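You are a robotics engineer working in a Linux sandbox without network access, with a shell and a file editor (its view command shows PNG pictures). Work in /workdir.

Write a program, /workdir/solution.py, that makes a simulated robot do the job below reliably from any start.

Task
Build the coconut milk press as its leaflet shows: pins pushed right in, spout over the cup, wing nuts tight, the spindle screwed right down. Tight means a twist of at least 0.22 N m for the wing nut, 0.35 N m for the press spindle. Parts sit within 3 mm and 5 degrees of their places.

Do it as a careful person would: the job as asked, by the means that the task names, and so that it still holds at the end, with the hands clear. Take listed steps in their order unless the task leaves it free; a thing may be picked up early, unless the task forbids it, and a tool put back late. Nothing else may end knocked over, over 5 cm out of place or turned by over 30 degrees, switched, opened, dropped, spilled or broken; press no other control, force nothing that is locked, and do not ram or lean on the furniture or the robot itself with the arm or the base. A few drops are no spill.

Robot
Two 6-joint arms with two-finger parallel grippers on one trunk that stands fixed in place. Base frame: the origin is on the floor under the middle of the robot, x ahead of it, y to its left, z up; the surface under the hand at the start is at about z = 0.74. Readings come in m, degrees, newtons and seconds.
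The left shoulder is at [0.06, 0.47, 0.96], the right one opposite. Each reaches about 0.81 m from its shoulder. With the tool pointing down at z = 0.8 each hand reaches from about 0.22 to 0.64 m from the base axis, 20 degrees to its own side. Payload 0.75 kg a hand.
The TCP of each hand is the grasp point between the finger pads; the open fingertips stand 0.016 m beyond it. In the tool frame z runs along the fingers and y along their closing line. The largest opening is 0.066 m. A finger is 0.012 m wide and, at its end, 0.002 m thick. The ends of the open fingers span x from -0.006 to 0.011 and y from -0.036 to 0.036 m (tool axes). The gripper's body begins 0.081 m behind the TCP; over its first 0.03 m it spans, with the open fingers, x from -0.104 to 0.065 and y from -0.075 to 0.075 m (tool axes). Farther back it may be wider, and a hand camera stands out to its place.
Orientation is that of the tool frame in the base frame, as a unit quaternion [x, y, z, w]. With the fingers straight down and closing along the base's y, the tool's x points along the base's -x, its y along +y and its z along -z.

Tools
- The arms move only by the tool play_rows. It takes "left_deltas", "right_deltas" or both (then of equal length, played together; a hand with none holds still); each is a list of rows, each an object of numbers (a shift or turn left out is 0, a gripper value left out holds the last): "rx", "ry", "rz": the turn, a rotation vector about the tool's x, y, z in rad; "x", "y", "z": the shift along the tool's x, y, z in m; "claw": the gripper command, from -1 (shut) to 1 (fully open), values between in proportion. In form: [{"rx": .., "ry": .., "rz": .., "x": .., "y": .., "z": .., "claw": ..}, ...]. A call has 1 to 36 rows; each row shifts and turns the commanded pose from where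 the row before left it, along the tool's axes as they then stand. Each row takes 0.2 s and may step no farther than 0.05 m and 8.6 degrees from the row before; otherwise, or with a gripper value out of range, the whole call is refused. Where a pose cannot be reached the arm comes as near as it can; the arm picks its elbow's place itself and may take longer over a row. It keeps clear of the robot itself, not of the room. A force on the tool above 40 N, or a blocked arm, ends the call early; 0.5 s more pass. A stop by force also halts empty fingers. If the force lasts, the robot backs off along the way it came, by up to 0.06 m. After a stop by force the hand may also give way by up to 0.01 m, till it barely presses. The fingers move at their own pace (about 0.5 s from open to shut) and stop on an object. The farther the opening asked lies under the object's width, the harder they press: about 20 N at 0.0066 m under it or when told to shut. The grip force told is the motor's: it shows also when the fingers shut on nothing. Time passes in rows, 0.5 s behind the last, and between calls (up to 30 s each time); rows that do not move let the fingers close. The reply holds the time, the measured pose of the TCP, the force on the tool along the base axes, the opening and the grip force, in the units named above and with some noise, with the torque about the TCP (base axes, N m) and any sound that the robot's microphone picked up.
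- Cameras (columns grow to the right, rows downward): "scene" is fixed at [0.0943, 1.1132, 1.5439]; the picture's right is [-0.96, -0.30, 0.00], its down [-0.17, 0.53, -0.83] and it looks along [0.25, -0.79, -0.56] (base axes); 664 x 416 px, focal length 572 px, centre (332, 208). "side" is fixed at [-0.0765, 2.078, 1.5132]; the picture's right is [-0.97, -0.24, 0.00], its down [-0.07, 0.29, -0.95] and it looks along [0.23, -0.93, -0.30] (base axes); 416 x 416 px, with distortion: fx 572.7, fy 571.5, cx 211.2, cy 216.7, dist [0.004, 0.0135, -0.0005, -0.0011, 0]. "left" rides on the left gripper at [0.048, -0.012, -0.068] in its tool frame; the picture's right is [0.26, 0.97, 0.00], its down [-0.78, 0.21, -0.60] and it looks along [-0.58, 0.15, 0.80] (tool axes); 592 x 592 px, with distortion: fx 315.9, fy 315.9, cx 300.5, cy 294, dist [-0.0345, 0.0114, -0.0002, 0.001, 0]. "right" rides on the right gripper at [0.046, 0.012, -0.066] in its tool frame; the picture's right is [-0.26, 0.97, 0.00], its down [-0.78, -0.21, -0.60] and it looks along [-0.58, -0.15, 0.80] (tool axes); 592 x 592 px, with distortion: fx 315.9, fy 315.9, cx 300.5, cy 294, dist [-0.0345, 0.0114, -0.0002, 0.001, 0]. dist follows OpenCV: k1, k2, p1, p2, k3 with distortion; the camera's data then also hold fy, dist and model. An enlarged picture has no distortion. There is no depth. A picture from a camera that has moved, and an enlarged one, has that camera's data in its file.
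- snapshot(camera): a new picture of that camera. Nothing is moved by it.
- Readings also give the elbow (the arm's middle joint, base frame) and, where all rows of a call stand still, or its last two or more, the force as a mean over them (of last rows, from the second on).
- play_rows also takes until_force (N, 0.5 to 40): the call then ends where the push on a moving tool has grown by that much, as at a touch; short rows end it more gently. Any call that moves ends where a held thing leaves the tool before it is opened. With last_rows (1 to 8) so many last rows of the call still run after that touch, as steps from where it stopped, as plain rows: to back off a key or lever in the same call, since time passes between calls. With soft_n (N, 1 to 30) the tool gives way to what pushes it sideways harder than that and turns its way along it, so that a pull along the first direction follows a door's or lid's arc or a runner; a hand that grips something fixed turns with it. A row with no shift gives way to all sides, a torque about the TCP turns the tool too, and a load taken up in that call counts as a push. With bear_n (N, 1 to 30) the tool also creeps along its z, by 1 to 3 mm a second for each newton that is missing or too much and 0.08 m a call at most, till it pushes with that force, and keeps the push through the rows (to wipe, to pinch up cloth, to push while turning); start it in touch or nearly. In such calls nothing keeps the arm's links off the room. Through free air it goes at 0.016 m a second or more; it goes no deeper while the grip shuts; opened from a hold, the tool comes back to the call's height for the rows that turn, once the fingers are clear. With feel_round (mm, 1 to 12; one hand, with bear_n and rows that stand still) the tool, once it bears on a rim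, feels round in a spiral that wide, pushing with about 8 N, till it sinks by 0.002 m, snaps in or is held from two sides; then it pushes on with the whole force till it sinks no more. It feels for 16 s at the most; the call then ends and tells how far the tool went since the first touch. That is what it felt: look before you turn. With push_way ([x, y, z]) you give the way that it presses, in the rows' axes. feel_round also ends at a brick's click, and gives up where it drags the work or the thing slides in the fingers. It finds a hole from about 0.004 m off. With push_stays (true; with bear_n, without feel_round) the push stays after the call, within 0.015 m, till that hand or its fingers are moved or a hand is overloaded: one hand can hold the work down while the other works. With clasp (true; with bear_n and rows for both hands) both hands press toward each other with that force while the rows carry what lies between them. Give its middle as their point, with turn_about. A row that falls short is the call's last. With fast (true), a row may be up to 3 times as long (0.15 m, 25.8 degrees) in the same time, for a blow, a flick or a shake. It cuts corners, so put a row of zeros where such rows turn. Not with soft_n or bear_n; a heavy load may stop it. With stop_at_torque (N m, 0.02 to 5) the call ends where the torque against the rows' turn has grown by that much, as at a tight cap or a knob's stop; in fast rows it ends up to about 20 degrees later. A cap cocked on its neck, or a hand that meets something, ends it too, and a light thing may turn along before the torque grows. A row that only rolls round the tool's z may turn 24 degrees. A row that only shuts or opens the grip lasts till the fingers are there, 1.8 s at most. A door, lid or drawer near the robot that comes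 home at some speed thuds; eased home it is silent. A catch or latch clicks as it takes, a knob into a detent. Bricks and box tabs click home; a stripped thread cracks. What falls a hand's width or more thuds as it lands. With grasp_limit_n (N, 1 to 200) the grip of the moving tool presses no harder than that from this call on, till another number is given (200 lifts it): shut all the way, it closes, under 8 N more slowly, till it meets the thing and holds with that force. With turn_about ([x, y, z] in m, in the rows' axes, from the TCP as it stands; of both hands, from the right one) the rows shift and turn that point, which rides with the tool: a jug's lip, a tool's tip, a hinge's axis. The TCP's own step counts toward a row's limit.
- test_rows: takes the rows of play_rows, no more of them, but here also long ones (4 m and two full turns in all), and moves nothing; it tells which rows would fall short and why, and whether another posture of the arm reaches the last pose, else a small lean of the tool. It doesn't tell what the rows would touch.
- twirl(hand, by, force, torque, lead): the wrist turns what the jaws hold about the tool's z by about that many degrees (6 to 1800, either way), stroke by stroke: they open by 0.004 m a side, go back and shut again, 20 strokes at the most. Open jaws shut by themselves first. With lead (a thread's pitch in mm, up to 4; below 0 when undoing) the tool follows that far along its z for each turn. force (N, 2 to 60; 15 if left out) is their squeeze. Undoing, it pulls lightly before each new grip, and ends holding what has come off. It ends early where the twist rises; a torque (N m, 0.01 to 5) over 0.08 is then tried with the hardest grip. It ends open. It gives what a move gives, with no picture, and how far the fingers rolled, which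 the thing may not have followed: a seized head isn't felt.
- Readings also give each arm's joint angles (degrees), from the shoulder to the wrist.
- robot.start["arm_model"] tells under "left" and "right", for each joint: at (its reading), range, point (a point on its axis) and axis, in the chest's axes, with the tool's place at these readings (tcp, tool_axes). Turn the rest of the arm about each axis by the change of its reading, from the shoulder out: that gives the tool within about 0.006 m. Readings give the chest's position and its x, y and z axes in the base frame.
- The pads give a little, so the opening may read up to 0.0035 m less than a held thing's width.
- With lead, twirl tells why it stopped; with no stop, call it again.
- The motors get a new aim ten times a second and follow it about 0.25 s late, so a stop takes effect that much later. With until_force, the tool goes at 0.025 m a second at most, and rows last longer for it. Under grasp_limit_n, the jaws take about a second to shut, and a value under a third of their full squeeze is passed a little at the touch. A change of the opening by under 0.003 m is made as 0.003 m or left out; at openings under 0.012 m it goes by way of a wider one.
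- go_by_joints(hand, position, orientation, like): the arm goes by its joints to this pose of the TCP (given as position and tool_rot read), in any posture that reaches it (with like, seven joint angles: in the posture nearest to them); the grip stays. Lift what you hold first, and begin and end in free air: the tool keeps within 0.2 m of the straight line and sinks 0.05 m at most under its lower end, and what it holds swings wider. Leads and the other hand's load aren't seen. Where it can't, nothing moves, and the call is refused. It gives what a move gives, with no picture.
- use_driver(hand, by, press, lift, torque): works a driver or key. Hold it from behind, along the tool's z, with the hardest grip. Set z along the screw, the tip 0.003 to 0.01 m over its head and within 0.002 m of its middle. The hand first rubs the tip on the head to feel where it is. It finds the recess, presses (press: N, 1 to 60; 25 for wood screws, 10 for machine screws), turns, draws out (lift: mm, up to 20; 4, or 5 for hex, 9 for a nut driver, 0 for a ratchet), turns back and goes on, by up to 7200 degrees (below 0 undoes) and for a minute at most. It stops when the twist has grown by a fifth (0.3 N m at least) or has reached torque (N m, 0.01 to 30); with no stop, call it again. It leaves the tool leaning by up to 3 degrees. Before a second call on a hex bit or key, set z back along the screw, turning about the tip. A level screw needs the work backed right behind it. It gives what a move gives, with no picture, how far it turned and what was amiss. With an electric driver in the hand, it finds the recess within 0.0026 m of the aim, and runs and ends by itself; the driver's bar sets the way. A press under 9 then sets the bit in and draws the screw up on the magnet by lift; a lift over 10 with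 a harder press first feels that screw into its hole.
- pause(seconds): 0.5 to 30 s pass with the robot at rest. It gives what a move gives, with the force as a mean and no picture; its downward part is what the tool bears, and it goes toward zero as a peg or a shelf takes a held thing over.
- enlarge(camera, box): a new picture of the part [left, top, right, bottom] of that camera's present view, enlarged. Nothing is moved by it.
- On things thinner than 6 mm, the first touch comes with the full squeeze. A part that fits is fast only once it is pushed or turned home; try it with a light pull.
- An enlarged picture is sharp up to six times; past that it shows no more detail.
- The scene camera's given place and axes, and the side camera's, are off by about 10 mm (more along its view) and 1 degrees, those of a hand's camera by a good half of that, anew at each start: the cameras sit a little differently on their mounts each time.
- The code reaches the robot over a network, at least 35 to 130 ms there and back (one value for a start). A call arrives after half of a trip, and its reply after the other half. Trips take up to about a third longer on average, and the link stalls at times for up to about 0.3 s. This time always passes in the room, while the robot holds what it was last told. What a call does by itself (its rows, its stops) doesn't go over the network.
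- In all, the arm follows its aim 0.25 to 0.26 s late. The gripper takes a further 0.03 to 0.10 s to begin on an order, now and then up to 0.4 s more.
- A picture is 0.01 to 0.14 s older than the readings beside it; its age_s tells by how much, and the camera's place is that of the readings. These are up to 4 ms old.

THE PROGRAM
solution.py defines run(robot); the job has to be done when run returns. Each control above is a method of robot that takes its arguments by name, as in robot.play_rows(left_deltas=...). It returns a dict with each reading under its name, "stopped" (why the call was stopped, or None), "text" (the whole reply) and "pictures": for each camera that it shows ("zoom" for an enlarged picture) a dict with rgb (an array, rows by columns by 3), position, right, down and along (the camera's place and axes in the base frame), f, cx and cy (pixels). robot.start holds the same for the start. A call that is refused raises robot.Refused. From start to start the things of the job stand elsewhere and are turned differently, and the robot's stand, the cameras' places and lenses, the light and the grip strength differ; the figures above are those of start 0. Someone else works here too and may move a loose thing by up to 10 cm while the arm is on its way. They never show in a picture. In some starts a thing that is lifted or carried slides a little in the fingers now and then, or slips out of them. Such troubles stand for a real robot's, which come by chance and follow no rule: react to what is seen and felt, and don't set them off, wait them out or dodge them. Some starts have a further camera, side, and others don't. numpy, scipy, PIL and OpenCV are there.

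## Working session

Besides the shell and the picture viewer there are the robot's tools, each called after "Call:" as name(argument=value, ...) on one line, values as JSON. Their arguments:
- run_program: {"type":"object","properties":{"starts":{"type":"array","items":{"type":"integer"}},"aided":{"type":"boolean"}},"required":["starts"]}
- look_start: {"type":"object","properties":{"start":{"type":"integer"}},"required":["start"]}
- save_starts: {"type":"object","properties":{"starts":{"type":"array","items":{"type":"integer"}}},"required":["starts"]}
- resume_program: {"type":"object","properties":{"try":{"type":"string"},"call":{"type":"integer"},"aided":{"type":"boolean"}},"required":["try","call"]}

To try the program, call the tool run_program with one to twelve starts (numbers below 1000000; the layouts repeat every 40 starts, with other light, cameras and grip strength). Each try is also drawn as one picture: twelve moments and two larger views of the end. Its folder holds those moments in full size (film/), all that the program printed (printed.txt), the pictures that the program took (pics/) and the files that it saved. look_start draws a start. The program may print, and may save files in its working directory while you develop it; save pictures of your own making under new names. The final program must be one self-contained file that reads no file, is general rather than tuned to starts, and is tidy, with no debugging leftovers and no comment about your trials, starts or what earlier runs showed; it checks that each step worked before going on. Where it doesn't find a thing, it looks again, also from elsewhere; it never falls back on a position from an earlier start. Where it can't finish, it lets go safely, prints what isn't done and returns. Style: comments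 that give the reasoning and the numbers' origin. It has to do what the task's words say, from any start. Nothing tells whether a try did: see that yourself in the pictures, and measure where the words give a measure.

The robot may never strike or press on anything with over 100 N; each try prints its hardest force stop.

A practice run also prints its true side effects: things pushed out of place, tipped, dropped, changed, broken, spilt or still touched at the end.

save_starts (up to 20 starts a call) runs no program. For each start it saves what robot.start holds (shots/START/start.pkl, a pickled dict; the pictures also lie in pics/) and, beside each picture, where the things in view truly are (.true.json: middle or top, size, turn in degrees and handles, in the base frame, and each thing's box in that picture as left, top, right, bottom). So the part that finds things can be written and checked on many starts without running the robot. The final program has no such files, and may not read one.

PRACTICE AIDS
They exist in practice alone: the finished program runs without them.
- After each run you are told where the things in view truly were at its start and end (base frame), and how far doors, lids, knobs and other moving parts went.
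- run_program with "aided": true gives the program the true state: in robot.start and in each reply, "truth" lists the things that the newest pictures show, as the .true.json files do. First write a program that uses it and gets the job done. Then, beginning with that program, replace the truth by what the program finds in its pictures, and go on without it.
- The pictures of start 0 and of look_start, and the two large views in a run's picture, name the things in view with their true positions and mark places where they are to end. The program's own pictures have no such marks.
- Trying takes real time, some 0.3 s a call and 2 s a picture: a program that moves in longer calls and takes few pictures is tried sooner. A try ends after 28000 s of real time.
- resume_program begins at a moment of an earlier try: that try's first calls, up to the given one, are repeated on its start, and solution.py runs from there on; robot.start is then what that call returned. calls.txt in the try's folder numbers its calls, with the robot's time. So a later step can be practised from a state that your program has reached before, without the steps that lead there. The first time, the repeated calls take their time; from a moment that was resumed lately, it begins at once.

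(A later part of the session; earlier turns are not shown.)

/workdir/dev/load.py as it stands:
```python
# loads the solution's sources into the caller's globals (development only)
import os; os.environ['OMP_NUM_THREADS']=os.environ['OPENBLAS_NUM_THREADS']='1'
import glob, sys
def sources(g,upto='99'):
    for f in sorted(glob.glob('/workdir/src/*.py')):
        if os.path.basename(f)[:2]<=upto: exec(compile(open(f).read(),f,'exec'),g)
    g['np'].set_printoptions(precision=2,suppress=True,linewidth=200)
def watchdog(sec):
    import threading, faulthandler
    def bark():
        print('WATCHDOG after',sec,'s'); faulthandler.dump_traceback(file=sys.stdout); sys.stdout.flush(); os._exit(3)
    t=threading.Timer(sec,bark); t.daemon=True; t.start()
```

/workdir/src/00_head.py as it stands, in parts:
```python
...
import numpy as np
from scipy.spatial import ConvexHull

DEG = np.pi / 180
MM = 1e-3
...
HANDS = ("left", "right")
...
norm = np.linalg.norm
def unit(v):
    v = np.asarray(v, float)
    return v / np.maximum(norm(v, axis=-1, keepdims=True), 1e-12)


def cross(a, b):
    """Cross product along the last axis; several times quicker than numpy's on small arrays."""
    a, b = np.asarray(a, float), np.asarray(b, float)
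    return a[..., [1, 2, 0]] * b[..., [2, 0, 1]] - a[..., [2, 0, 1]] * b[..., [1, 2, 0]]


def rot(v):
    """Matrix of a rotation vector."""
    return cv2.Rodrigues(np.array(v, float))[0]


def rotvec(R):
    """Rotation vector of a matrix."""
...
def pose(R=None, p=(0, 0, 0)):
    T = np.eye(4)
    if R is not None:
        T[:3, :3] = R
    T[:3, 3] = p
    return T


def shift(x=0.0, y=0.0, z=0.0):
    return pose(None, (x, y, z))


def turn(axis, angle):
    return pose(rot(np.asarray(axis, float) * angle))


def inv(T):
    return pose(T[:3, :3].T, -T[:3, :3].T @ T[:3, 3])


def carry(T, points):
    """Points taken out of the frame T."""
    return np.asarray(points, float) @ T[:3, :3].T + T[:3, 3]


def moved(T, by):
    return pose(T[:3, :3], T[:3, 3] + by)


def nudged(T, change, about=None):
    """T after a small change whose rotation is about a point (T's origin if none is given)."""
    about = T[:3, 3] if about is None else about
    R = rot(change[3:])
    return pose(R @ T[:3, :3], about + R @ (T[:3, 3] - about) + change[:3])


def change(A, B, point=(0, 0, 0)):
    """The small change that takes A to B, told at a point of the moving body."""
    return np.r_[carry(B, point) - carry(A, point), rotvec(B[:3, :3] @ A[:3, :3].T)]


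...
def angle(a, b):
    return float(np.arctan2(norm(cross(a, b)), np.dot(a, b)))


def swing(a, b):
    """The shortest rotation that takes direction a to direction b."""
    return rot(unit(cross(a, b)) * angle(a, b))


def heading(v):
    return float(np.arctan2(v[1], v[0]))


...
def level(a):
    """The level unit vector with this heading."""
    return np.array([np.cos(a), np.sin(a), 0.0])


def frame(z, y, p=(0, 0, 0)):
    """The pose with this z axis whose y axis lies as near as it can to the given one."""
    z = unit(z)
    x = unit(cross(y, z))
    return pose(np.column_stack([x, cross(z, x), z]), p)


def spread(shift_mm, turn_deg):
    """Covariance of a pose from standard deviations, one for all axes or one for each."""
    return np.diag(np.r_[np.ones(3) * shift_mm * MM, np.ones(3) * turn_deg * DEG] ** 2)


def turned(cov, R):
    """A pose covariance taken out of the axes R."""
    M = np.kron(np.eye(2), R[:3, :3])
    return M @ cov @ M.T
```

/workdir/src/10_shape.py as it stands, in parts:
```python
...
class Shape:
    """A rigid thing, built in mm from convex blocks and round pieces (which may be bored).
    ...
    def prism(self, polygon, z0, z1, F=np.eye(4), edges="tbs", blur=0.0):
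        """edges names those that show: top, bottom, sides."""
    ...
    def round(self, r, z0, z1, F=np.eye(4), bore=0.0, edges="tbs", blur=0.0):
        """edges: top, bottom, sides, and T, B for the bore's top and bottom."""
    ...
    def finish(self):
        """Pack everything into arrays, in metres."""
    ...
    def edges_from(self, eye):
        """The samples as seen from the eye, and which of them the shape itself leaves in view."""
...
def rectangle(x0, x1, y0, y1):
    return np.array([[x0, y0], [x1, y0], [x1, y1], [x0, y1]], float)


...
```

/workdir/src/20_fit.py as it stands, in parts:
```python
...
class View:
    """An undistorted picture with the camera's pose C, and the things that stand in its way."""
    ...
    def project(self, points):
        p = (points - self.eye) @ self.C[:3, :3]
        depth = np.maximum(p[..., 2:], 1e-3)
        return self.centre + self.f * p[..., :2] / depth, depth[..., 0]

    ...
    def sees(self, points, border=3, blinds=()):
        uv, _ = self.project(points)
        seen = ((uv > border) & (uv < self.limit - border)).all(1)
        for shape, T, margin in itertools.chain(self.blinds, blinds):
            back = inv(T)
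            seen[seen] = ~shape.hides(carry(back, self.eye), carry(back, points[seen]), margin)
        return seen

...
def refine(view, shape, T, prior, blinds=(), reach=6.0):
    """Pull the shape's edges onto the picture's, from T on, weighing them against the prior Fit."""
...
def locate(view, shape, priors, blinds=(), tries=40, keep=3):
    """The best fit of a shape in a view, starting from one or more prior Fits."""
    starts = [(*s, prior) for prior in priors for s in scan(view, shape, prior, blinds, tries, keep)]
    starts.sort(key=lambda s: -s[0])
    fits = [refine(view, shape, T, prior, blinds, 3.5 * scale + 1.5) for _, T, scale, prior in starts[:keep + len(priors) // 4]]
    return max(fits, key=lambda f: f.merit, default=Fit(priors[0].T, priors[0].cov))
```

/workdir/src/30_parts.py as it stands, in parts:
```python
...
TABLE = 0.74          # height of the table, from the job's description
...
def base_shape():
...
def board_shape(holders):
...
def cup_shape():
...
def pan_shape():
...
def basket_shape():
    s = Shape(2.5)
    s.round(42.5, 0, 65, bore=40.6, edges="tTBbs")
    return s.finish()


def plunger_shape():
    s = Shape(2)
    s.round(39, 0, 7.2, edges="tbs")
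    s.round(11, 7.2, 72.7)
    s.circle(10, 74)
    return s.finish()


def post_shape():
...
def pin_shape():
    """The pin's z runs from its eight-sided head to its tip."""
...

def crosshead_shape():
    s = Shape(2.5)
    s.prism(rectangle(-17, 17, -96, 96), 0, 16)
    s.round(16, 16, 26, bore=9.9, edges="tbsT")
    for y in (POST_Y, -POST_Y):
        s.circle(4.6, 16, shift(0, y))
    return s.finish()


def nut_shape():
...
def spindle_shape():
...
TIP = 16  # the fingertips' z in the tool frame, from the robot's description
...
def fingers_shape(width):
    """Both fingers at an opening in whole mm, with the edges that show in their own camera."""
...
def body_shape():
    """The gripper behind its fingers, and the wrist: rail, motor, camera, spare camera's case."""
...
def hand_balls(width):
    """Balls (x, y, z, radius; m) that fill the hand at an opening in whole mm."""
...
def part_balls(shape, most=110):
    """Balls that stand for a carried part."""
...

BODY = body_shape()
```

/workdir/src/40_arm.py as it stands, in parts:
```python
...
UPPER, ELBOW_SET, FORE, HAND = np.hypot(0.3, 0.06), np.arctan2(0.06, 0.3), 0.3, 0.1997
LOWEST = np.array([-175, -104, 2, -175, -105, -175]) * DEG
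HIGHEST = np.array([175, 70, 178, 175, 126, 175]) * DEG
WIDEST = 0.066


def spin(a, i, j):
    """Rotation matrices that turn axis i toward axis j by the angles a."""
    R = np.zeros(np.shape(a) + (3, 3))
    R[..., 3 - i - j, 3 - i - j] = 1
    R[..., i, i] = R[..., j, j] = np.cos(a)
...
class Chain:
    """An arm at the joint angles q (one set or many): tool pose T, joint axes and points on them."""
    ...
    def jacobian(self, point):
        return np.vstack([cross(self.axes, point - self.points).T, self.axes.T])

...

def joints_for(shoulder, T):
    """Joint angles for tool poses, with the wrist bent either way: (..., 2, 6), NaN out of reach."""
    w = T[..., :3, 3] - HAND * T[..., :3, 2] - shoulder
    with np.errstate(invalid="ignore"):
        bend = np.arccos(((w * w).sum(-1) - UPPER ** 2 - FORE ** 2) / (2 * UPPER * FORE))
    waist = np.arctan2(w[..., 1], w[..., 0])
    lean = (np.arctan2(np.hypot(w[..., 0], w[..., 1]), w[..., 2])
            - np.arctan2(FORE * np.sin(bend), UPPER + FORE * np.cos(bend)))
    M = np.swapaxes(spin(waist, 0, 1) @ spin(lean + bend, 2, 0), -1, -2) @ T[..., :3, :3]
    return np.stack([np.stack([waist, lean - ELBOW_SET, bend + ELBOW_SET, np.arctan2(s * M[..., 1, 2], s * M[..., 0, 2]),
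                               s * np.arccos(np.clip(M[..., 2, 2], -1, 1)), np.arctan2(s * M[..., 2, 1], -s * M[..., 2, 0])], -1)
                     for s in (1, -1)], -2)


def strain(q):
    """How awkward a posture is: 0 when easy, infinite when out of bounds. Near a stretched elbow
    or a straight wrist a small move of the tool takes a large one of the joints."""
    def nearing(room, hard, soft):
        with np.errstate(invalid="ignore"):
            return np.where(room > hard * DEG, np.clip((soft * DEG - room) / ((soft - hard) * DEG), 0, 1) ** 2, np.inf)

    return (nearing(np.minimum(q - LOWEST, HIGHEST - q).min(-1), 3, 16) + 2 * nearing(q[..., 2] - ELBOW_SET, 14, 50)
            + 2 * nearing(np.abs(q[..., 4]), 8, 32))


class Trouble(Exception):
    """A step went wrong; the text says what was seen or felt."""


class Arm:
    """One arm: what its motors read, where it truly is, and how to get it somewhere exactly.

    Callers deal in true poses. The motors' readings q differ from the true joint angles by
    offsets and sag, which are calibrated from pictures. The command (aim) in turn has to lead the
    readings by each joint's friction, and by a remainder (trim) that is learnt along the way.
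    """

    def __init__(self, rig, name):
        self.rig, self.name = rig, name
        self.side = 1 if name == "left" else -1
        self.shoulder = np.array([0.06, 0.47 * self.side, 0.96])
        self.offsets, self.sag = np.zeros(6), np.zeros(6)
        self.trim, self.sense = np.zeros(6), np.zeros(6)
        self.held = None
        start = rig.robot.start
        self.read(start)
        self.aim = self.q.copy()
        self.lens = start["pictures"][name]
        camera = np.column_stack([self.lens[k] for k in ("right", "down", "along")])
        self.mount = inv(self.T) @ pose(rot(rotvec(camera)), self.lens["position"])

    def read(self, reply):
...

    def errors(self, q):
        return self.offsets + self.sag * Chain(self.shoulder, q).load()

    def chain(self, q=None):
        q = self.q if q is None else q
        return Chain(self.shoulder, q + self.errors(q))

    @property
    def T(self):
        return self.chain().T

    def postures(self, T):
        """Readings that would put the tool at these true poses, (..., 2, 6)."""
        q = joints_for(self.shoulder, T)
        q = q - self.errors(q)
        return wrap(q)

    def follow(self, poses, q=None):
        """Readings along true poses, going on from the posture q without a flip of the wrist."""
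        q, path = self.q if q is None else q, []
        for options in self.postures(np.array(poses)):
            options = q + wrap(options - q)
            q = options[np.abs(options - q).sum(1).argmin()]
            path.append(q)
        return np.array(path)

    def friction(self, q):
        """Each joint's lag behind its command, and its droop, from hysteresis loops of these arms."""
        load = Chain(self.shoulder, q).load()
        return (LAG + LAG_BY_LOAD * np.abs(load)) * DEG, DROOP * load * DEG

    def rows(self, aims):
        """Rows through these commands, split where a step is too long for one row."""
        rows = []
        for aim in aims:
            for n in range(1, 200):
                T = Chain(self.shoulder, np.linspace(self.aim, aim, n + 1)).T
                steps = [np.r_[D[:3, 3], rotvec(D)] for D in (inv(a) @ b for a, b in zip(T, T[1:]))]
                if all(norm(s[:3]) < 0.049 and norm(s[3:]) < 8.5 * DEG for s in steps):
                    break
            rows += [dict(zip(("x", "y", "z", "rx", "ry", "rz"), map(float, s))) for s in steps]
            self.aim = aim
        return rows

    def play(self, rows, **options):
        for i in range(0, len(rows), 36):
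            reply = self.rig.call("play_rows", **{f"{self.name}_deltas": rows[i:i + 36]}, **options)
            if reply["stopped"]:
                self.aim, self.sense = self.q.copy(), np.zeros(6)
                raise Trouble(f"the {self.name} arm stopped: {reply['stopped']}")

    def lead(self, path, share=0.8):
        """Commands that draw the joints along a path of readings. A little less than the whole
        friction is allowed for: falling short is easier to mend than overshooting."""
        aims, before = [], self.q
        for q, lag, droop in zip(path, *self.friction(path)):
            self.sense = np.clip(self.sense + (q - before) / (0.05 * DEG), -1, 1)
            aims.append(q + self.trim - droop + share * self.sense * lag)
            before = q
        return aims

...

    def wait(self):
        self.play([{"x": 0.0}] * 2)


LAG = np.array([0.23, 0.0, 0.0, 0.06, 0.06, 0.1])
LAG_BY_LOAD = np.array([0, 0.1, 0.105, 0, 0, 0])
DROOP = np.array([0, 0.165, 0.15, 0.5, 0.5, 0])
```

```bash
cd /workdir
python3 - <<'E'
import re
p='/workdir/src/40_arm.py'; s=open(p).read()
s=s.replace('''WIDEST = 0.066
''','''WIDEST = 0.066
# Friction, from hysteresis loops of these arms: degrees by which each joint trails its command,
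# the same for each N m of its load, and degrees by which it hangs low for each N m.
LAG = np.array([0.23, 0.0, 0.0, 0.06, 0.06, 0.1])
LAG_BY_LOAD = np.array([0, 0.1, 0.105, 0, 0, 0])
DROOP = np.array([0, 0.165, 0.15, 0.5, 0.5, 0])
''')
s=s[:s.index('\n\nLAG = np.array([0.23',s.index('def wait'))]
a=s.index('def joints_for'); b=s.index('class Trouble')
s=s[:a]+'''def joints_for(shoulder, T):
    """Joint angles for tool poses, NaN out of reach. The wrist is always bent the same way, so that
    no move has to pass through a straight wrist."""
    w = T[..., :3, 3] - HAND * T[..., :3, 2] - shoulder
    with np.errstate(invalid="ignore"):
        bend = np.arccos(((w * w).sum(-1) - UPPER ** 2 - FORE ** 2) / (2 * UPPER * FORE))
    waist = np.arctan2(w[..., 1], w[..., 0])
    lean = (np.arctan2(np.hypot(w[..., 0], w[..., 1]), w[..., 2])
            - np.arctan2(FORE * np.sin(bend), UPPER + FORE * np.cos(bend)))
    M = np.swapaxes(spin(waist, 0, 1) @ spin(lean + bend, 2, 0), -1, -2) @ T[..., :3, :3]
    return np.stack([waist, lean - ELBOW_SET, bend + ELBOW_SET, np.arctan2(M[..., 1, 2], M[..., 0, 2]),
                     np.arccos(np.clip(M[..., 2, 2], -1, 1)), np.arctan2(M[..., 2, 1], -M[..., 2, 0])], -1)


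def strain(q):
    """How awkward a posture is: 0 when easy, infinite when out of bounds. Near a stretched elbow
    or a straight wrist a small move of the tool takes a large one of the joints."""
    def nearing(room, hard, soft):
        with np.errstate(invalid="ignore"):
            return np.where(room > hard * DEG, np.clip((soft * DEG - room) / ((soft - hard) * DEG), 0, 1) ** 2, np.inf)

    # Seen from the wrist, the case on the gripper's back stands 47 degrees off the tool's axis.
    case_to_forearm = np.arccos(-0.731 * np.sin(q[..., 4]) * np.cos(q[..., 5]) - 0.682 * np.cos(q[..., 4]))
    return (nearing(np.minimum(q - LOWEST, HIGHEST - q).min(-1), 3, 16) + 2 * nearing(q[..., 2] - ELBOW_SET, 14, 50)
            + 2 * nearing(q[..., 4], 8, 32) + nearing(case_to_forearm, 36, 50))


'''+s[b:]
a=s.index('    def postures'); b=s.index('    def rows')
s=s[:a]+'''    @property
    def opening(self):
        """The grip's width in whole mm."""
        return int(np.clip(round(self.width / MM), 0, WIDEST / MM))

    def posture(self, T):
        """Readings that would put the tool at these true poses."""
        q = joints_for(self.shoulder, np.asarray(T))
        return q - self.errors(q - self.errors(q))

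    def balls(self, q=None, opening=None):
        """Balls that fill the arm, the hand and what it holds, in one posture or many."""
        chain = self.chain(q)
        balls = [chain.balls(), placed(chain.T, hand_balls(self.opening if opening is None else opening))]
        if self.held:
            balls.append(placed(chain.T @ self.held.local, self.held.kind.balls))
        return np.concatenate(balls, -2)

    def blinds(self, q=None):
        """The solids of the arm, as they stand in a camera's way: the fingers first."""
        chain = self.chain(q)
        links = ((chain.shoulder, chain.elbow), (chain.elbow, chain.wrist))
        return ([(fingers_shape(self.opening), chain.T, 0.7 * MM), (BODY, chain.T, 0)]
                + [(LINK, frame(b - a, chain.axes[1], a), 0) for a, b in links])

'''+s[b:]
a=s.index('    def lead'); 
s=s[:a]+'''    def take_aim(self):
        """In free air, tell the arm a command outright, so that its command is known again."""
        aim = self.lead(self.q[None])[0]
        T = Chain(self.shoulder, aim).T
        v = rotvec(T)
        self.rig.call("go_by_joints", hand=self.name, position=T[:3, 3].tolist(),
                      orientation=[*(unit(v) * np.sin(norm(v) / 2)).tolist(), float(np.cos(norm(v) / 2))])
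        self.aim, self.adrift = aim, False

    def lead(self, path, share=0.8):
        """Commands that draw the joints along a path of readings. A little less than the whole
        friction is allowed for: falling short is easier to mend than overshooting."""
        load = Chain(self.shoulder, path).load()
        aims, before = [], self.q
        for q, lag, droop in zip(path, (LAG + LAG_BY_LOAD * np.abs(load)) * DEG, DROOP * load * DEG):
            self.sense = np.clip(self.sense + (q - before) / (0.05 * DEG), -1, 1)
            aims.append(q + self.trim - droop + share * self.sense * lag)
            before = q
        return aims

    def paced(self, path, step):
        """Points on a finely given path of readings, at most so far apart, easing in and out."""
        if not np.isfinite(path).all() or (path < LOWEST).any() or (path > HIGHEST).any():
            raise Trouble(f"a move is out of the {self.name} arm's reach")
        T = Chain(self.shoulder, path).T
        turns = np.arccos(np.clip((np.einsum("nij,nij->n", T[1:, :3, :3], T[:-1, :3, :3]) - 1) / 2, -1, 1))
        effort = np.max([norm(np.diff(T[:, :3, 3], axis=0), axis=1) / step, turns / (7.5 * DEG),
                         np.abs(np.diff(path, axis=0)).max(1) / (12 * DEG)], 0)
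        along = np.r_[0, np.cumsum(effort + 1e-9)]
        n = int(np.ceil(along[-1] + (along[-1] > 1.5)))
        pace = np.minimum(np.minimum(np.arange(n), np.arange(n)[::-1]) + 0.5, 1)
        marks = np.cumsum(pace) / pace.sum() * along[-1]
        return np.column_stack([np.interp(marks, along, q) for q in path.T])

    def run(self, *paths, step=0.035):
        """Go along finely given paths of readings, slowing down between them."""
        self.play(self.rows(self.lead(np.vstack([self.paced(path, step) for path in paths]))))

    def line(self, T, step=0.02, about=(0, 0, 0)):
        """Move straight to a true pose; the tool's point 'about' keeps to the line."""
        A, B = self.T @ shift(*about), T @ shift(*about)
        way = change(A, B)
        n = int(norm(way[:3]) / 0.005 + norm(way[3:]) / (3 * DEG)) + 1
        poses = [nudged(A, way * k / n) @ shift(*-np.array(about)) for k in range(n + 1)]
        self.run(np.unwrap(self.posture(poses), axis=0), step=step)

    def settle(self, T, about=(0, 0, 0), within=0.6 * MM, slack=None, tries=8):
        """In free air, creep on till the tool's point 'about' is where T puts it. An error along
        the direction 'slack' counts little. Gives the error that is left."""
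        goal = self.posture(T)
        for k in range(tries + 1):
            miss = change(self.T, T, about)
            if slack is not None:
                miss[:3] -= 0.7 * slack * (miss[:3] @ slack)
            left = max(norm(miss[:3]), 0.05 * norm(miss[3:]))
            if left < within * (1 + k / tries) or k == tries or not np.isfinite(goal).all():
                return left
            error, sense = goal - self.q, self.sense
            self.trim += 0.6 * np.clip(error * (error * sense > 0), -DEG, DEG)
            aim = self.lead(goal[None])[0]
            # The robot passes over very small changes of a command; a little roll makes it attend.
            roll = np.eye(6)[5] * 2 * DEG
            self.play(self.rows([aim + roll, aim - roll, aim]))

    def grip(self, width, **options):
        self.play([{"claw": float(np.clip(2 * width / WIDEST - 1, -1, 1))}], **options)
'''
s=s.replace('''        self.held = None
''','''        self.held, self.adrift = None, True
''').replace('''self.aim, self.sense = self.q.copy(), np.zeros(6)
''','''self.aim, self.sense, self.adrift = self.q.copy(), np.zeros(6), True
''')
open(p,'w').write(s)
p='/workdir/src/00_head.py'; s=open(p).read()
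s=s.replace('''def moved(T, by):
    return pose(T[:3, :3], T[:3, 3] + by)
''','''def placed(T, balls):
    """Balls (x, y, z, radius) taken out of one frame T or many."""
    centres = balls[:, :3] @ np.swapaxes(T[..., :3, :3], -1, -2) + T[..., None, :3, 3]
    return np.concatenate([centres, np.broadcast_to(balls[:, 3:], centres.shape[:-1] + (1,))], -1)


def moved(T, by):
    """One pose or many, shifted along the outer axes."""
    T = np.array(T)
    T[..., :3, 3] += by
    return T
''')
s=s.replace('''def turned(cov, R):''','''def lever(arm):
    """The matrix that tells a small change at a point so far from where it was told."""
    return np.block([[np.eye(3), cross(np.eye(3), arm).T], [np.zeros((3, 3)), np.eye(3)]])


def turned(cov, R):''')
open(p,'w').write(s)
p='/workdir/src/30_parts.py'; s=open(p).read()
s=s.replace('''BODY = body_shape()''','''def box_shape(x0, x1, y0, y1, z0, z1):
    s = Shape()
    s.prism(rectangle(x0, x1, y0, y1), z0, z1, edges="")
    return s.finish()


BODY = body_shape()
LINK = box_shape(-30, 30, -35, 35, 0, 300)''')
s=s.replace('''def crosshead_shape''','''def leaflet_shape():
    """A folded card that stands like a roof; its x points away from the reader."""
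    s = Shape(8)
    s.hull([[x, y, z] for y in (-210, 210) for x, z in ((-96, 0), (96, 0), (40, 265))])
    corners = np.array([[-96, -210, 0], [-96, 210, 0], [40, 210, 265], [40, -210, 265]])
    for a, b in zip(corners, np.roll(corners, -1, 0)):
        s.line(a, b, blur=1)
    return s.finish()


def crosshead_shape''')
open(p,'w').write(s)
E
cat > src/45_things.py <<'E'


# ---------------------------------------------------------------- kinds of things, and things

PAD_X = 3.8  # the middle of a fingertip along the tool's x, mm


class Bite:
    """A way to hold a part: the tool's pose G in the part's frame, the point between the pads,
    the part's width there and the opening to come with (mm), and a penalty for weak holds."""

    def __init__(self, G, centre, width, opening, penalty):
        self.G, self.centre, self.width, self.opening, self.penalty = G, centre, width, opening, penalty


class Kind:
    """A sort of thing. It looks the same after each of so many turns about its z; weight is the
    height of its centre of mass (mm), squeeze the limit of the grip on it (N)."""

    def __init__(self, name, shape, turns=1, weight=0, colour=None, squeeze=200):
        self.name, self.shape, self.colour, self.squeeze = name, shape, colour, squeeze
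        self.weight = weight * MM * Z
        self.symmetries = np.array([turn(Z, 2 * np.pi * k / turns) for k in range(turns)])
        self.balls = part_balls(shape) if len(shape.points) else None
        self.bites = []

    def bite(self, centre, closing, width, depth, room=6, penalty=0.0):
        """Allow all directions of the fingers round a closing line that let them come straight in,
        with so much room at each side, till their tips are 'depth' past the centre."""
        centre, closing = np.array(centre) * MM, unit(closing)
        opening = int(min(width + 2 * room, WIDEST / MM))
        first = unit(cross(closing, X)) if abs(closing[2]) > 0.9 else -Z
        for a, side in itertools.product(np.arange(0, 360, 10) * DEG, (1, -1)):
            G = frame(rot(closing * a) @ first, side * closing, centre) @ shift(-PAD_X * MM, 0, (depth - TIP) * MM)
            way_in = np.array([G @ shift(z=-back * MM) for back in (0, 6, 12, 20, 30)])
            coming = placed(way_in, hand_balls(opening)).reshape(-1, 4)
            shut = placed(G, hand_balls(int(np.ceil(width))))
            gaps = [(self.shape.gap(balls[:, :3]) - balls[:, 3]).min() for balls in (coming, shut)]
            if gaps[0] > 2.5 * MM and gaps[1] > -1.2 * MM:
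                self.bites.append(Bite(G, centre, width, opening, penalty))
        return self

    @functools.cached_property
    def rests(self):
        """The poses in which it stays on a level top at z = 0, upright first if that is one."""
        hull, rests = ConvexHull(self.shape.corners), []
        for plane in sorted(hull.equations, key=lambda p: p[2]):
            down = plane[:3]
            foot = self.weight - (down @ self.weight + plane[3]) * down
            stands = (hull.equations @ [*foot, 1]).max() < 0.02 * MM
            if stands and all((self.symmetries[:, :3, :3] @ -R[2, :3] @ down).max() < np.cos(12 * DEG) for R in rests):
                R = swing(down, -Z) if down[2] < 0.999 else rot(np.pi * X)
                rests.append(pose(R, -R @ foot))
        return rests


ROUND = 24  # a round part is tried at so many turns

BASE = Kind("base", base_shape(), colour="red")
FRAME_BOARD = Kind("frame board", board_shape(True))
BASKET_BOARD = Kind("basket board", board_shape(False))
LEAFLET = Kind("leaflet", leaflet_shape())
# The cup is thin plastic, so it gets less than half of the full squeeze.
CUP = Kind("cup", cup_shape(), ROUND, 15, squeeze=8).bite((0, 0, 26), Y, 53, 9)
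PAN = Kind("pan", pan_shape(), 1, 12)
for _a in np.arange(-150, 151, 15) * DEG:
    PAN.bite(58.5 * level(_a) + 24 * Z, level(_a), 3, 7, room=5)
BASKET = Kind("basket", basket_shape(), ROUND, 32).bite((0, 41.5, 54), Y, 2, 10, room=8)
PLUNGER = Kind("plunger", plunger_shape(), ROUND, 20).bite((0, 0, 60), Y, 22, 10)
POST = Kind("post", post_shape(), 2, 75).bite((0, 0, 115), X, 16, 9).bite((0, 0, 115), Y, 16, 9)
PIN = Kind("pin", pin_shape(), 8, -6, "brass").bite((0, 0, -11), Y, 14.3, 3)
CROSSHEAD = Kind("crosshead", crosshead_shape(), 2, 9, "red").bite((0, 0, 9), X, 34, 5)
NUT = Kind("wing nut", nut_shape(), 2, 9, "brass").bite((0, 0, 7), Y, 17.3, 4, room=5).bite((0, 0, 18), X, 39, 4)
SPINDLE = Kind("spindle", spindle_shape(), 2, 58).bite((0, 0, 51), Y, 24, 6).bite((0, 0, 60), X, 24, 8)


class Thing:
    """A thing in the room. Its pose 'local' is relative to its anchor: the arm that holds it, the
    thing that it sits in, or none."""

    def __init__(self, kind, T):
        self.kind, self.shape, self.name = kind, kind.shape, kind.name
        self.anchor, self.local = None, T

    @property
    def T(self):
        return self.local if self.anchor is None else self.anchor.T @ self.local

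    @T.setter
    def T(self, T):
        self.local = T if self.anchor is None else inv(self.anchor.T) @ T

    @property
    def middle(self):
        return carry(self.T, self.shape.middle)

    def attach(self, anchor):
        T = self.T
        self.anchor = anchor
        self.T = T


def obstacle(name, *box):
    """A box (mm, base frame) to keep out of."""
    return Thing(Kind(name, box_shape(*box)), np.eye(4))
E
cat > src/50_rig.py <<'E'


# ---------------------------------------------------------------- both arms in the room

MARGIN = 0.025  # room kept on the way; the arm cuts corners by less than that


class Rig:
    """Both arms, the things that they know of, and safe ways between those."""

    def __init__(self, robot):
        self.robot = robot
        self.arms = [Arm(self, name) for name in HANDS]
        self.things = [obstacle("robot's platform", -500, 175, -800, 800, 0, 840)]

    def call(self, method, **arguments):
        try:
            reply = getattr(self.robot, method)(**arguments)
        except self.robot.Refused as refusal:
            raise Trouble(f"{method} was refused: {refusal}") from None
        for arm in self.arms:
            arm.read(reply)
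        return reply

    def other(self, arm):
        return self.arms[arm is self.arms[0]]

    def standing(self, skip=()):
        return [t for t in self.things if t not in skip and t.anchor not in self.arms]

    def room(self, balls, skip=(), arm=None):
        """The least gap, 40 mm at most, that each set of balls leaves to the table, to the standing
        things and, if an arm is named, to that arm."""
        centres, radii = balls[..., :3].reshape(-1, 3), balls[..., 3].ravel()
        gap = np.minimum(centres[:, 2] - TABLE, radii + 0.04)
        for thing in self.standing(skip):
            T = thing.T
            corners = carry(T, thing.shape.corners)
            near = np.flatnonzero(centres[:, 2] - gap < corners[:, 2].max())
            outside = np.maximum(corners.min(0) - centres[near], centres[near] - corners.max(0)).max(1)
            near = near[outside < gap[near]]
            if len(near):
                gap[near] = np.minimum(gap[near], thing.shape.gap((centres[near] - T[:3, 3]) @ T[:3, :3]))
        if arm:
            others = arm.balls()
            others = others[others[:, 3] > 0.008]
            others = np.vstack([others, [*arm.T[:3, 3], 0.02 + arm.width / 2]])
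            # The robot keeps its arms farther apart than they need to be.
            gap = np.minimum(gap, (cdist(centres, others[:, :3]) - others[:, 3]).min(1) - 0.015)
        return (gap - radii).reshape(balls.shape[:-1]).min(-1)

    def route(self, arm, goal):
        """Corners of a way, straight in the joints, on which the arm keeps its margin."""
        start, other = arm.q, self.other(arm)
        ends = arm.chain(np.array([start, goal])).T[:, :3, 3]
        end_room = self.room(arm.balls(np.array([start, goal])), arm=other)
        if end_room[1] < 0:
            return None

        def raised(q):
            T = arm.chain(q).T
            inward = unit((arm.shoulder - T[:3, 3]) * [1, 1, 0])
            return arm.posture([moved(T, up * Z + back * inward) for up in (0.04, 0.09, 0.15, 0.24) for back in (0, 0.05, 0.12)])

        firsts, lasts = raised(start), raised(goal)
        stops = np.vstack([start, goal, firsts, lasts, raised((start + goal) / 2), self.rest(arm)])
        good = np.flatnonzero(np.isfinite(strain(stops[2:]))) + 2
        ways = [(0, 1)] + [(0, i, 1) for i in good] + [(0, i, j, 1) for i in good[good < 14] for j in good[good >= 14]]
        ways += [(0, i, len(stops) - 1, j, 1) for i in good[good < 14] for j in good[(good >= 14) & (good < 26)]]

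        @functools.cache
        def length(i, j):
            return np.abs((stops[i] - stops[j]) * [0.5, 0.5, 0.4, 0.2, 0.2, 0.12]).sum() + 0.05

        @functools.cache
        def free(i, j):
            path = np.linspace(stops[i], stops[j], int(length(i, j) / 0.025) + 2)
            far = norm(arm.chain(path).T[:, None, :3, 3] - ends, axis=2)
            # The margin tapers off toward ends that lie nearer than that to something.
            need = np.minimum(MARGIN, (end_room - 2 * MM + 0.15 * far).min(1))
            return np.isfinite(strain(path[1:-1])[far[1:-1, 0] > 0.05]).all() and (self.room(arm.balls(path), arm=other) >= need).all()

        for way in sorted(ways, key=lambda way: sum(map(length, way, way[1:]))):
            if all(map(free, way, way[1:])):
                return stops[list(way)]
        return None

    def rest(self, arm):
        """The posture in which an arm is out of the other's way: high up on its own side."""
        return arm.posture(frame(-Z + 0.3 * X, Y, (0.33, 0.47 * arm.side, 1.1)))

    def travel(self, arm, goal, make_way=True):
        if arm.adrift:
            arm.take_aim()
        corners = self.route(arm, goal)
        if corners is None and make_way:
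            self.park(self.other(arm))
            corners = self.route(arm, goal)
        if corners is None:
            raise Trouble(f"the {arm.name} arm has no free way")
        arm.run(*(np.linspace(a, b, 30) for a, b in zip(corners, corners[1:])))

    def park(self, arm):
        if np.abs(arm.q - self.rest(arm)).max() > 5 * DEG:
            self.travel(arm, self.rest(arm), make_way=False)
E
cat > src/55_eyes.py <<'E'


# ---------------------------------------------------------------- looking and measuring

SIGHT = unit([-0.24, 0, 0.97])  # the middle of what a hand's camera sees beside its fingers (tool axes)


class Eyes:
    """Aims the hand cameras, calibrates the arms by them, and measures where things are."""

    def __init__(self, rig):
        self.rig = rig
        self.sightings = []  # (arm, readings, pose in the camera, covariance, spell), of the base
        self.spell = 0       # counts the places where the base has stood

    def look(self, arm, point=None, radius=0.0):
        """An undistorted picture of the ball round a point, or of the camera's whole view."""
        whole = View(arm.lens, arm.T @ arm.mount)
        size = whole.limit[0] + 1
        middle, side = np.full(2, size / 2), size
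        if point is not None:
            middle, depth = whole.project(point)
            side = np.clip(2 * radius * whole.f * norm(point - whole.eye) / depth ** 2, size / 6, size)
        corner = np.clip(middle - side / 2, 0, size - side)
        reply = self.rig.call("enlarge", camera=arm.name, box=[int(v) for v in (*corner, *(corner + side))])
        view = View(reply["pictures"]["zoom"], arm.T @ arm.mount)
        view.arm, view.q = arm, arm.q
        view.blinds = arm.blinds()[:1] + self.rig.other(arm).blinds()
        return view

    def blinds(self, thing):
        """The things that may hide this one."""
        return [(t.shape, t.T, -0.3 * MM) for t in self.rig.things if t is not thing and t.kind.balls is not None]

    def unhidden(self, arm, q, things, point, radius):
        """The least share of each thing's edges near the point that the camera would see."""
        view = View(arm.lens, arm.chain(q).T @ arm.mount)
        view.blinds = arm.blinds(q)[:1] + self.rig.other(arm).blinds()
        shares = []
        for thing in things:
            points, seen = thing.shape.edges_from(carry(inv(thing.T), view.eye))
            points = carry(thing.T, points[seen])
            points = points[norm(points - point, axis=1) < radius][::3]
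            shares.append(view.sees(points, blinds=self.blinds(thing)).sum() / (len(points) + 1))
        return min(shares, default=1.0)

    def watch(self, arms, point, radius, distance, slope, things=(), dislike=None):
        """Take a picture of the ball round a point, from about this distance and slope (degrees
        over the table), with whichever arm does that best. dislike(arm, postures, directions
        toward the camera) adds to the cost of the viewpoints."""
        rig, options = self.rig, []
        slopes, headings, fars = np.array(list(itertools.product(
            np.arange(15, 90, 12) * DEG, np.arange(0, 360, 15) * DEG, (0.8, 1, 1.3, 1.7)))).T
        toward = np.column_stack([np.cos(slopes) * np.cos(headings), np.cos(slopes) * np.sin(headings), np.sin(slopes)])
        rolls = spin(np.arange(8) * np.pi / 4, 0, 1) @ frame(SIGHT, Y)[:3, :3].T
        R = (spin(headings, 0, 1) @ spin(-np.pi / 2 - slopes, 2, 0))[:, None] @ rolls
        for arm in arms:
            T = np.tile(np.eye(4), R.shape[:2] + (1, 1))
            T[..., :3, :3] = R
            T[..., :3, 3] = (point + toward * (distance * fars)[:, None])[:, None] - R @ arm.mount[:3, 3]
            q = arm.posture(T)
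            cost = (0.4 * strain(q) + np.nan_to_num(np.abs(q - arm.q) @ [0.3, 0.3, 0.2, 0.15, 0.15, 0.1])
                    + (1.5 * np.abs(np.log(fars)) + ((slopes / DEG - slope) / 30) ** 2)[:, None])
            if dislike:
                cost = cost + np.nan_to_num(dislike(arm, q, toward[:, None]))
            best = np.arange(len(q)), cost.argmin(1)  # one roll for each place of the camera
            q, cost = q[best], cost[best]
            order = [i for i in np.argsort(cost)[:150] if np.isfinite(cost[i])]
            if order:
                clear = rig.room(arm.balls(q[order]), arm=rig.other(arm)) > MARGIN
                options += [(cost[i], arm, q[i]) for i, ok in zip(order, clear) if ok]
            eye = (arm.T @ arm.mount)[:3, 3]
            if angle(point - eye, arm.T[:3, :3] @ SIGHT) + np.arctan2(radius, norm(point - eye)) < 22 * DEG:
                # It may as well stay where it is.
                cost = 1.5 * abs(np.log(norm(point - eye) / distance)) + ((90 - angle(eye - point, Z) / DEG - slope) / 30) ** 2
                options.append((cost - 0.3 + (dislike(arm, arm.q, unit(eye - point)) if dislike else 0), arm, None))
        rated = []
        for cost, arm, q in sorted(options, key=lambda o: o[0])[:60]:
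            if len(rated) >= 3 and cost > sorted(r[0] for r in rated)[0]:
                break
            rated.append((cost + 5 * (1 - self.unhidden(arm, q, things, point, radius)), arm, q))
        for _, arm, q in sorted(rated, key=lambda r: r[0])[:6]:
            if q is None or rig.route(arm, q) is not None:
                if q is not None:
                    rig.travel(arm, q)
                return self.look(arm, point, radius)
        raise Trouble("no camera can be brought to look there")

    def find_mount(self, arm):
        """The camera sits differently on its mount each time; the fingers in its picture tell how."""
        arm.grip(WIDEST)
        view = self.look(arm)
        view.C, view.blinds = arm.mount, []
        prior, fingers = Fit(np.eye(4), spread(6, 0.6)), fingers_shape(arm.opening)
        fit = refine(view, fingers, locate(view, fingers, [prior], tries=150, keep=6).T, prior, reach=8)
        if fit.score > 0.5:
            arm.mount = inv(fit.T) @ arm.mount
        arm.first_mount = arm.mount

    def sighted(self, view, fit):
        """Note where the base shows in a view, and fit the arms' errors to all such notes."""
        eye = lever(carry(fit.T, BASE.shape.middle) - view.eye)
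        cov = fit.cov + eye @ spread(0.4, 0.15) @ eye.T  # what the arm's model leaves unexplained
        self.sightings.append((view.arm, view.q, inv(view.C) @ fit.T, cov, self.spell))
        return self.calibrate()

    def calibrate(self):
        """Least squares for each arm's joint offsets, sag and camera mount, and for the places of the
        base, which lies flat on the table. Gives its last place and how ill the last note fits."""
        arms, middle = self.rig.arms, BASE.shape.middle
        # Spreads before any picture: offsets, sag for each N m, the mount after find_mount.
        spreads = np.r_[np.array([1.5, 1.5, 1.5, 3, 3, 3]) * DEG, np.array([1e-3, 0.1, 0.1, 1e-3, 0.5, 1e-3]) * DEG,
                        [0.4 * MM] * 3, [0.2 * DEG] * 3]
        spreads = np.r_[spreads, spreads, np.full(3 * (self.spell + 1), 10.0)]
        x, places = np.zeros(len(spreads)), {}
        for _ in range(7):
            for arm, own in zip(arms, x[:36].reshape(2, 18)):
                arm.offsets, arm.sag, arm.mount = own[:6], own[6:12], arm.first_mount @ pose(rot(own[15:]), own[12:15])
            information, pull = np.diag(spreads ** -2.0), -x / spreads ** 2
            for arm, q, seen, cov, spell in self.sightings:
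                chain = arm.chain(q)
                C = chain.T @ arm.mount
                T = C @ seen
                if spell not in places:
                    places[spell] = pose(rot(heading(T[:3, 0]) * Z), (*T[:2, 3], TABLE))
                miss = change(T, places[spell], middle)
                J, i, j = np.zeros((6, len(x))), 18 * arms.index(arm), 36 + 3 * spell
                joints = chain.jacobian(carry(T, middle))
                J[:, i:i + 18] = np.hstack([joints, joints * chain.load(),
                                            lever(carry(T, middle) - C[:3, 3]) @ np.kron(np.eye(2), C[:3, :3])])
                J[[0, 1, 5], [j, j + 1, j + 2]] = -1
                weight = np.linalg.inv(cov)
                misfit = miss @ weight @ miss
                weight /= 1 + misfit / 30 * (_ > 2)  # a wrong note must not bend the rest
                information += J.T @ weight @ J
                pull += J.T @ weight @ miss
            step = np.linalg.solve(information, pull)
            x[:36] += step[:36]
            for spell, T in places.items():
                dx, dy, yaw = step[36 + 3 * spell:][:3]
                places[spell] = nudged(T, np.array([dx, dy, 0, 0, 0, yaw]), carry(T, middle))
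        self.doubt = np.linalg.inv(information)
        return places[self.spell], misfit

    def camera_doubt(self, view):
        """Covariance of a view's pose, about its eye, as far as the calibration has got."""
        arm, chain = view.arm, view.arm.chain(view.q)
        joints, i = chain.jacobian(view.eye), 18 * self.rig.arms.index(arm)
        J = np.hstack([joints, joints * chain.load(), np.kron(np.eye(2), view.C[:3, :3])])
        return J @ self.doubt[i:i + 18, i:i + 18] @ J.T + spread(0.7, 0.2)
E
sed -i 's/^from scipy.spatial import ConvexHull/from scipy.spatial import ConvexHull\nfrom scipy.spatial.distance import cdist/' src/00_head.py
cd dev; python3 - <<'E'
import time; t=time.time()
import load; load.sources(globals())
print(time.time()-t)
for k in (CUP,PAN,BASKET,PLUNGER,POST,PIN,CROSSHEAD,NUT,SPINDLE):
    print(k.name,len(k.bites),[(np.round(R[2,:3],2).tolist(),round(R[2,3]*1e3,1)) for R in k.rests])
    if k is not PAN: print('   ',[(round(angle(b.G[:3,2],-Z)/DEG),b.width) for b in k.bites[::2]])
E
```

```text
0.8972005844116211
cup 72 [([0.0, 0.0, 1.0], np.float64(0.0)), ([-0.83, -0.56, 0.03], np.float64(25.4)), ([0.0, 0.0, -1.0], np.float64(38.0))]
    [(0, 53), (10, 53), (20, 53), (30, 53), (40, 53), (50, 53), (60, 53), (70, 53), (80, 53), (90, 53), (100, 53), (110, 53), (120, 53), (130, 53), (140, 53), (150, 53), (160, 53), (170, 53), (180, 53), (170, 53), (160, 53), (150, 53), (140, 53), (130, 53), (120, 53), (110, 53), (100, 53), (90, 53), (80, 53), (70, 53), (60, 53), (50, 53), (40, 53), (30, 53), (20, 53), (10, 53)]
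pan 168 [([0.0, 0.0, 1.0], np.float64(0.0)), ([-0.98, 0.2, 0.0], np.float64(58.8)), ([-0.2, 0.98, -0.0], np.float64(58.8)), ([0.2, -0.98, -0.0], np.float64(58.8)), ([-0.2, -0.98, -0.0], np.float64(58.8)), ([-0.56, 0.83, 0.0], np.float64(58.8)), ([-0.83, 0.56, -0.0], np.float64(58.8)), ([-0.98, -0.2, -0.0], np.float64(58.8)), ([0.56, 0.83, 0.0], np.float64(58.8)), ([0.2, 0.98, 0.0], np.float64(58.8)), ([1.0, 0.0, 0.0], np.float64(86.0)), ([-0.56, -0.83, 0.0], np.float64(58.8)), ([-0.83, -0.56, -0.0], np.float64(58.8)), ([0.56, -0.83, 0.0], np.float64(58.8)), ([0.0, 0.0, -1.0], np.float64(30.0))]
basket 14 [([0.0, 0.0, 1.0], np.float64(0.0)), ([-0.56, 0.83, -0.0], np.float64(41.7)), ([0.0, 0.0, -1.0], np.float64(65.0))]
    [(0, 2), (10, 2), (20, 2), (30, 2), (180, 2), (20, 2), (10, 2)]
plunger 48 [([0.0, 0.0, 1.0], np.float64(0.0)), ([0.18, 0.9, -0.39], np.float64(38.1)), ([0.0, 0.0, -1.0], np.float64(72.7))]
    [(0, 22), (10, 22), (20, 22), (30, 22), (40, 22), (50, 22), (60, 22), (70, 22), (80, 22), (90, 22), (100, 22), (110, 22), (120, 22), (110, 22), (100, 22), (90, 22), (80, 22), (70, 22), (60, 22), (50, 22), (40, 22), (30, 22), (20, 22), (10, 22)]
post 116 [([0.0, 0.0, 1.0], np.float64(0.0)), ([1.0, 0.0, 0.0], np.float64(8.0)), ([0.0, -1.0, 0.0], np.float64(8.0)), ([0.0, 0.0, -1.0], np.float64(164.8))]
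    [(0, 16), (10, 16), (20, 16), (30, 16), (40, 16), (50, 16), (60, 16), (70, 16), (80, 16), (90, 16), (100, 16), (110, 16), (120, 16), (130, 16), (140, 16), (150, 16), (130, 16), (120, 16), (110, 16), (100, 16), (90, 16), (80, 16), (70, 16), (60, 16), (50, 16), (40, 16), (30, 16), (20, 16), (10, 16), (0, 16), (10, 16), (20, 16), (30, 16), (40, 16), (50, 16), (60, 16), (70, 16), (80, 16), (90, 16), (100, 16), (110, 16), (120, 16), (130, 16), (140, 16), (150, 16), (130, 16), (120, 16), (110, 16), (100, 16), (90, 16), (80, 16), (70, 16), (60, 16), (50, 16), (40, 16), (30, 16), (20, 16), (10, 16)]
pin 72 [([0.0, 0.0, 1.0], np.float64(19.4)), ([0.0, 1.0, 0.0], np.float64(7.2))]
    [(0, 14.3), (10, 14.3), (20, 14.3), (30, 14.3), (40, 14.3), (50, 14.3), (60, 14.3), (70, 14.3), (80, 14.3), (90, 14.3), (100, 14.3), (110, 14.3), (120, 14.3), (130, 14.3), (140, 14.3), (150, 14.3), (160, 14.3), (170, 14.3), (180, 14.3), (170, 14.3), (160, 14.3), (150, 14.3), (140, 14.3), (130, 14.3), (120, 14.3), (110, 14.3), (100, 14.3), (90, 14.3), (80, 14.3), (70, 14.3), (60, 14.3), (50, 14.3), (40, 14.3), (30, 14.3), (20, 14.3), (10, 14.3)]
crosshead 44 [([0.0, 0.0, 1.0], np.float64(0.0)), ([1.0, 0.0, 0.0], np.float64(17.0)), ([0.0, -1.0, 0.0], np.float64(96.0)), ([0.0, 0.0, -1.0], np.float64(26.0))]
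    [(0, 34), (10, 34), (20, 34), (30, 34), (40, 34), (50, 34), (120, 34), (140, 34), (150, 34), (160, 34), (170, 34), (180, 34), (170, 34), (160, 34), (150, 34), (140, 34), (130, 34), (60, 34), (40, 34), (30, 34), (20, 34), (10, 34)]
wing nut 144 [([0.0, 0.0, 1.0], np.float64(0.0)), ([-0.75, 0.15, 0.65], np.float64(6.5)), ([0.75, 0.15, 0.65], np.float64(6.5)), ([-0.2, -0.98, 0.0], np.float64(8.5)), ([0.2, -0.98, 0.0], np.float64(8.5)), ([0.12, -0.88, -0.46], np.float64(13.5)), ([-0.12, -0.88, -0.46], np.float64(13.5)), ([0.0, 0.0, -1.0], np.float64(21.9))]
    [(0, 17.3), (10, 17.3), (20, 17.3), (30, 17.3), (40, 17.3), (50, 17.3), (60, 17.3), (70, 17.3), (80, 17.3), (90, 17.3), (100, 17.3), (110, 17.3), (120, 17.3), (130, 17.3), (140, 17.3), (150, 17.3), (160, 17.3), (170, 17.3), (180, 17.3), (170, 17.3), (160, 17.3), (150, 17.3), (140, 17.3), (130, 17.3), (120, 17.3), (110, 17.3), (100, 17.3), (90, 17.3), (80, 17.3), (70, 17.3), (60, 17.3), (50, 17.3), (40, 17.3), (30, 17.3), (20, 17.3), (10, 17.3), (0, 39), (10, 39), (20, 39), (30, 39), (40, 39), (50, 39), (60, 39), (70, 39), (80, 39), (90, 39), (100, 39), (110, 39), (120, 39), (130, 39), (140, 39), (150, 39), (160, 39), (170, 39), (180, 39), (170, 39), (160, 39), (150, 39), (140, 39), (130, 39), (120, 39), (110, 39), (100, 39), (90, 39), (80, 39), (70, 39), (60, 39), (50, 39), (40, 39), (30, 39), (20, 39), (10, 39)]
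spindle 120 [([-1.0, 0.08, 0.0], np.float64(12.0)), ([0.0, 0.0, -1.0], np.float64(86.0))]
    [(60, 24), (70, 24), (80, 24), (90, 24), (100, 24), (110, 24), (120, 24), (130, 24), (140, 24), (150, 24), (160, 24), (170, 24), (180, 24), (170, 24), (160, 24), (150, 24), (140, 24), (130, 24), (120, 24), (110, 24), (100, 24), (90, 24), (80, 24), (70, 24), (0, 24), (10, 24), (20, 24), (30, 24), (40, 24), (50, 24), (60, 24), (70, 24), (80, 24), (90, 24), (100, 24), (110, 24), (120, 24), (130, 24), (140, 24), (150, 24), (160, 24), (170, 24), (180, 24), (170, 24), (160, 24), (150, 24), (140, 24), (130, 24), (120, 24), (110, 24), (100, 24), (90, 24), (80, 24), (70, 24), (60, 24), (50, 24), (40, 24), (30, 24), (20, 24), (10, 24)]
```

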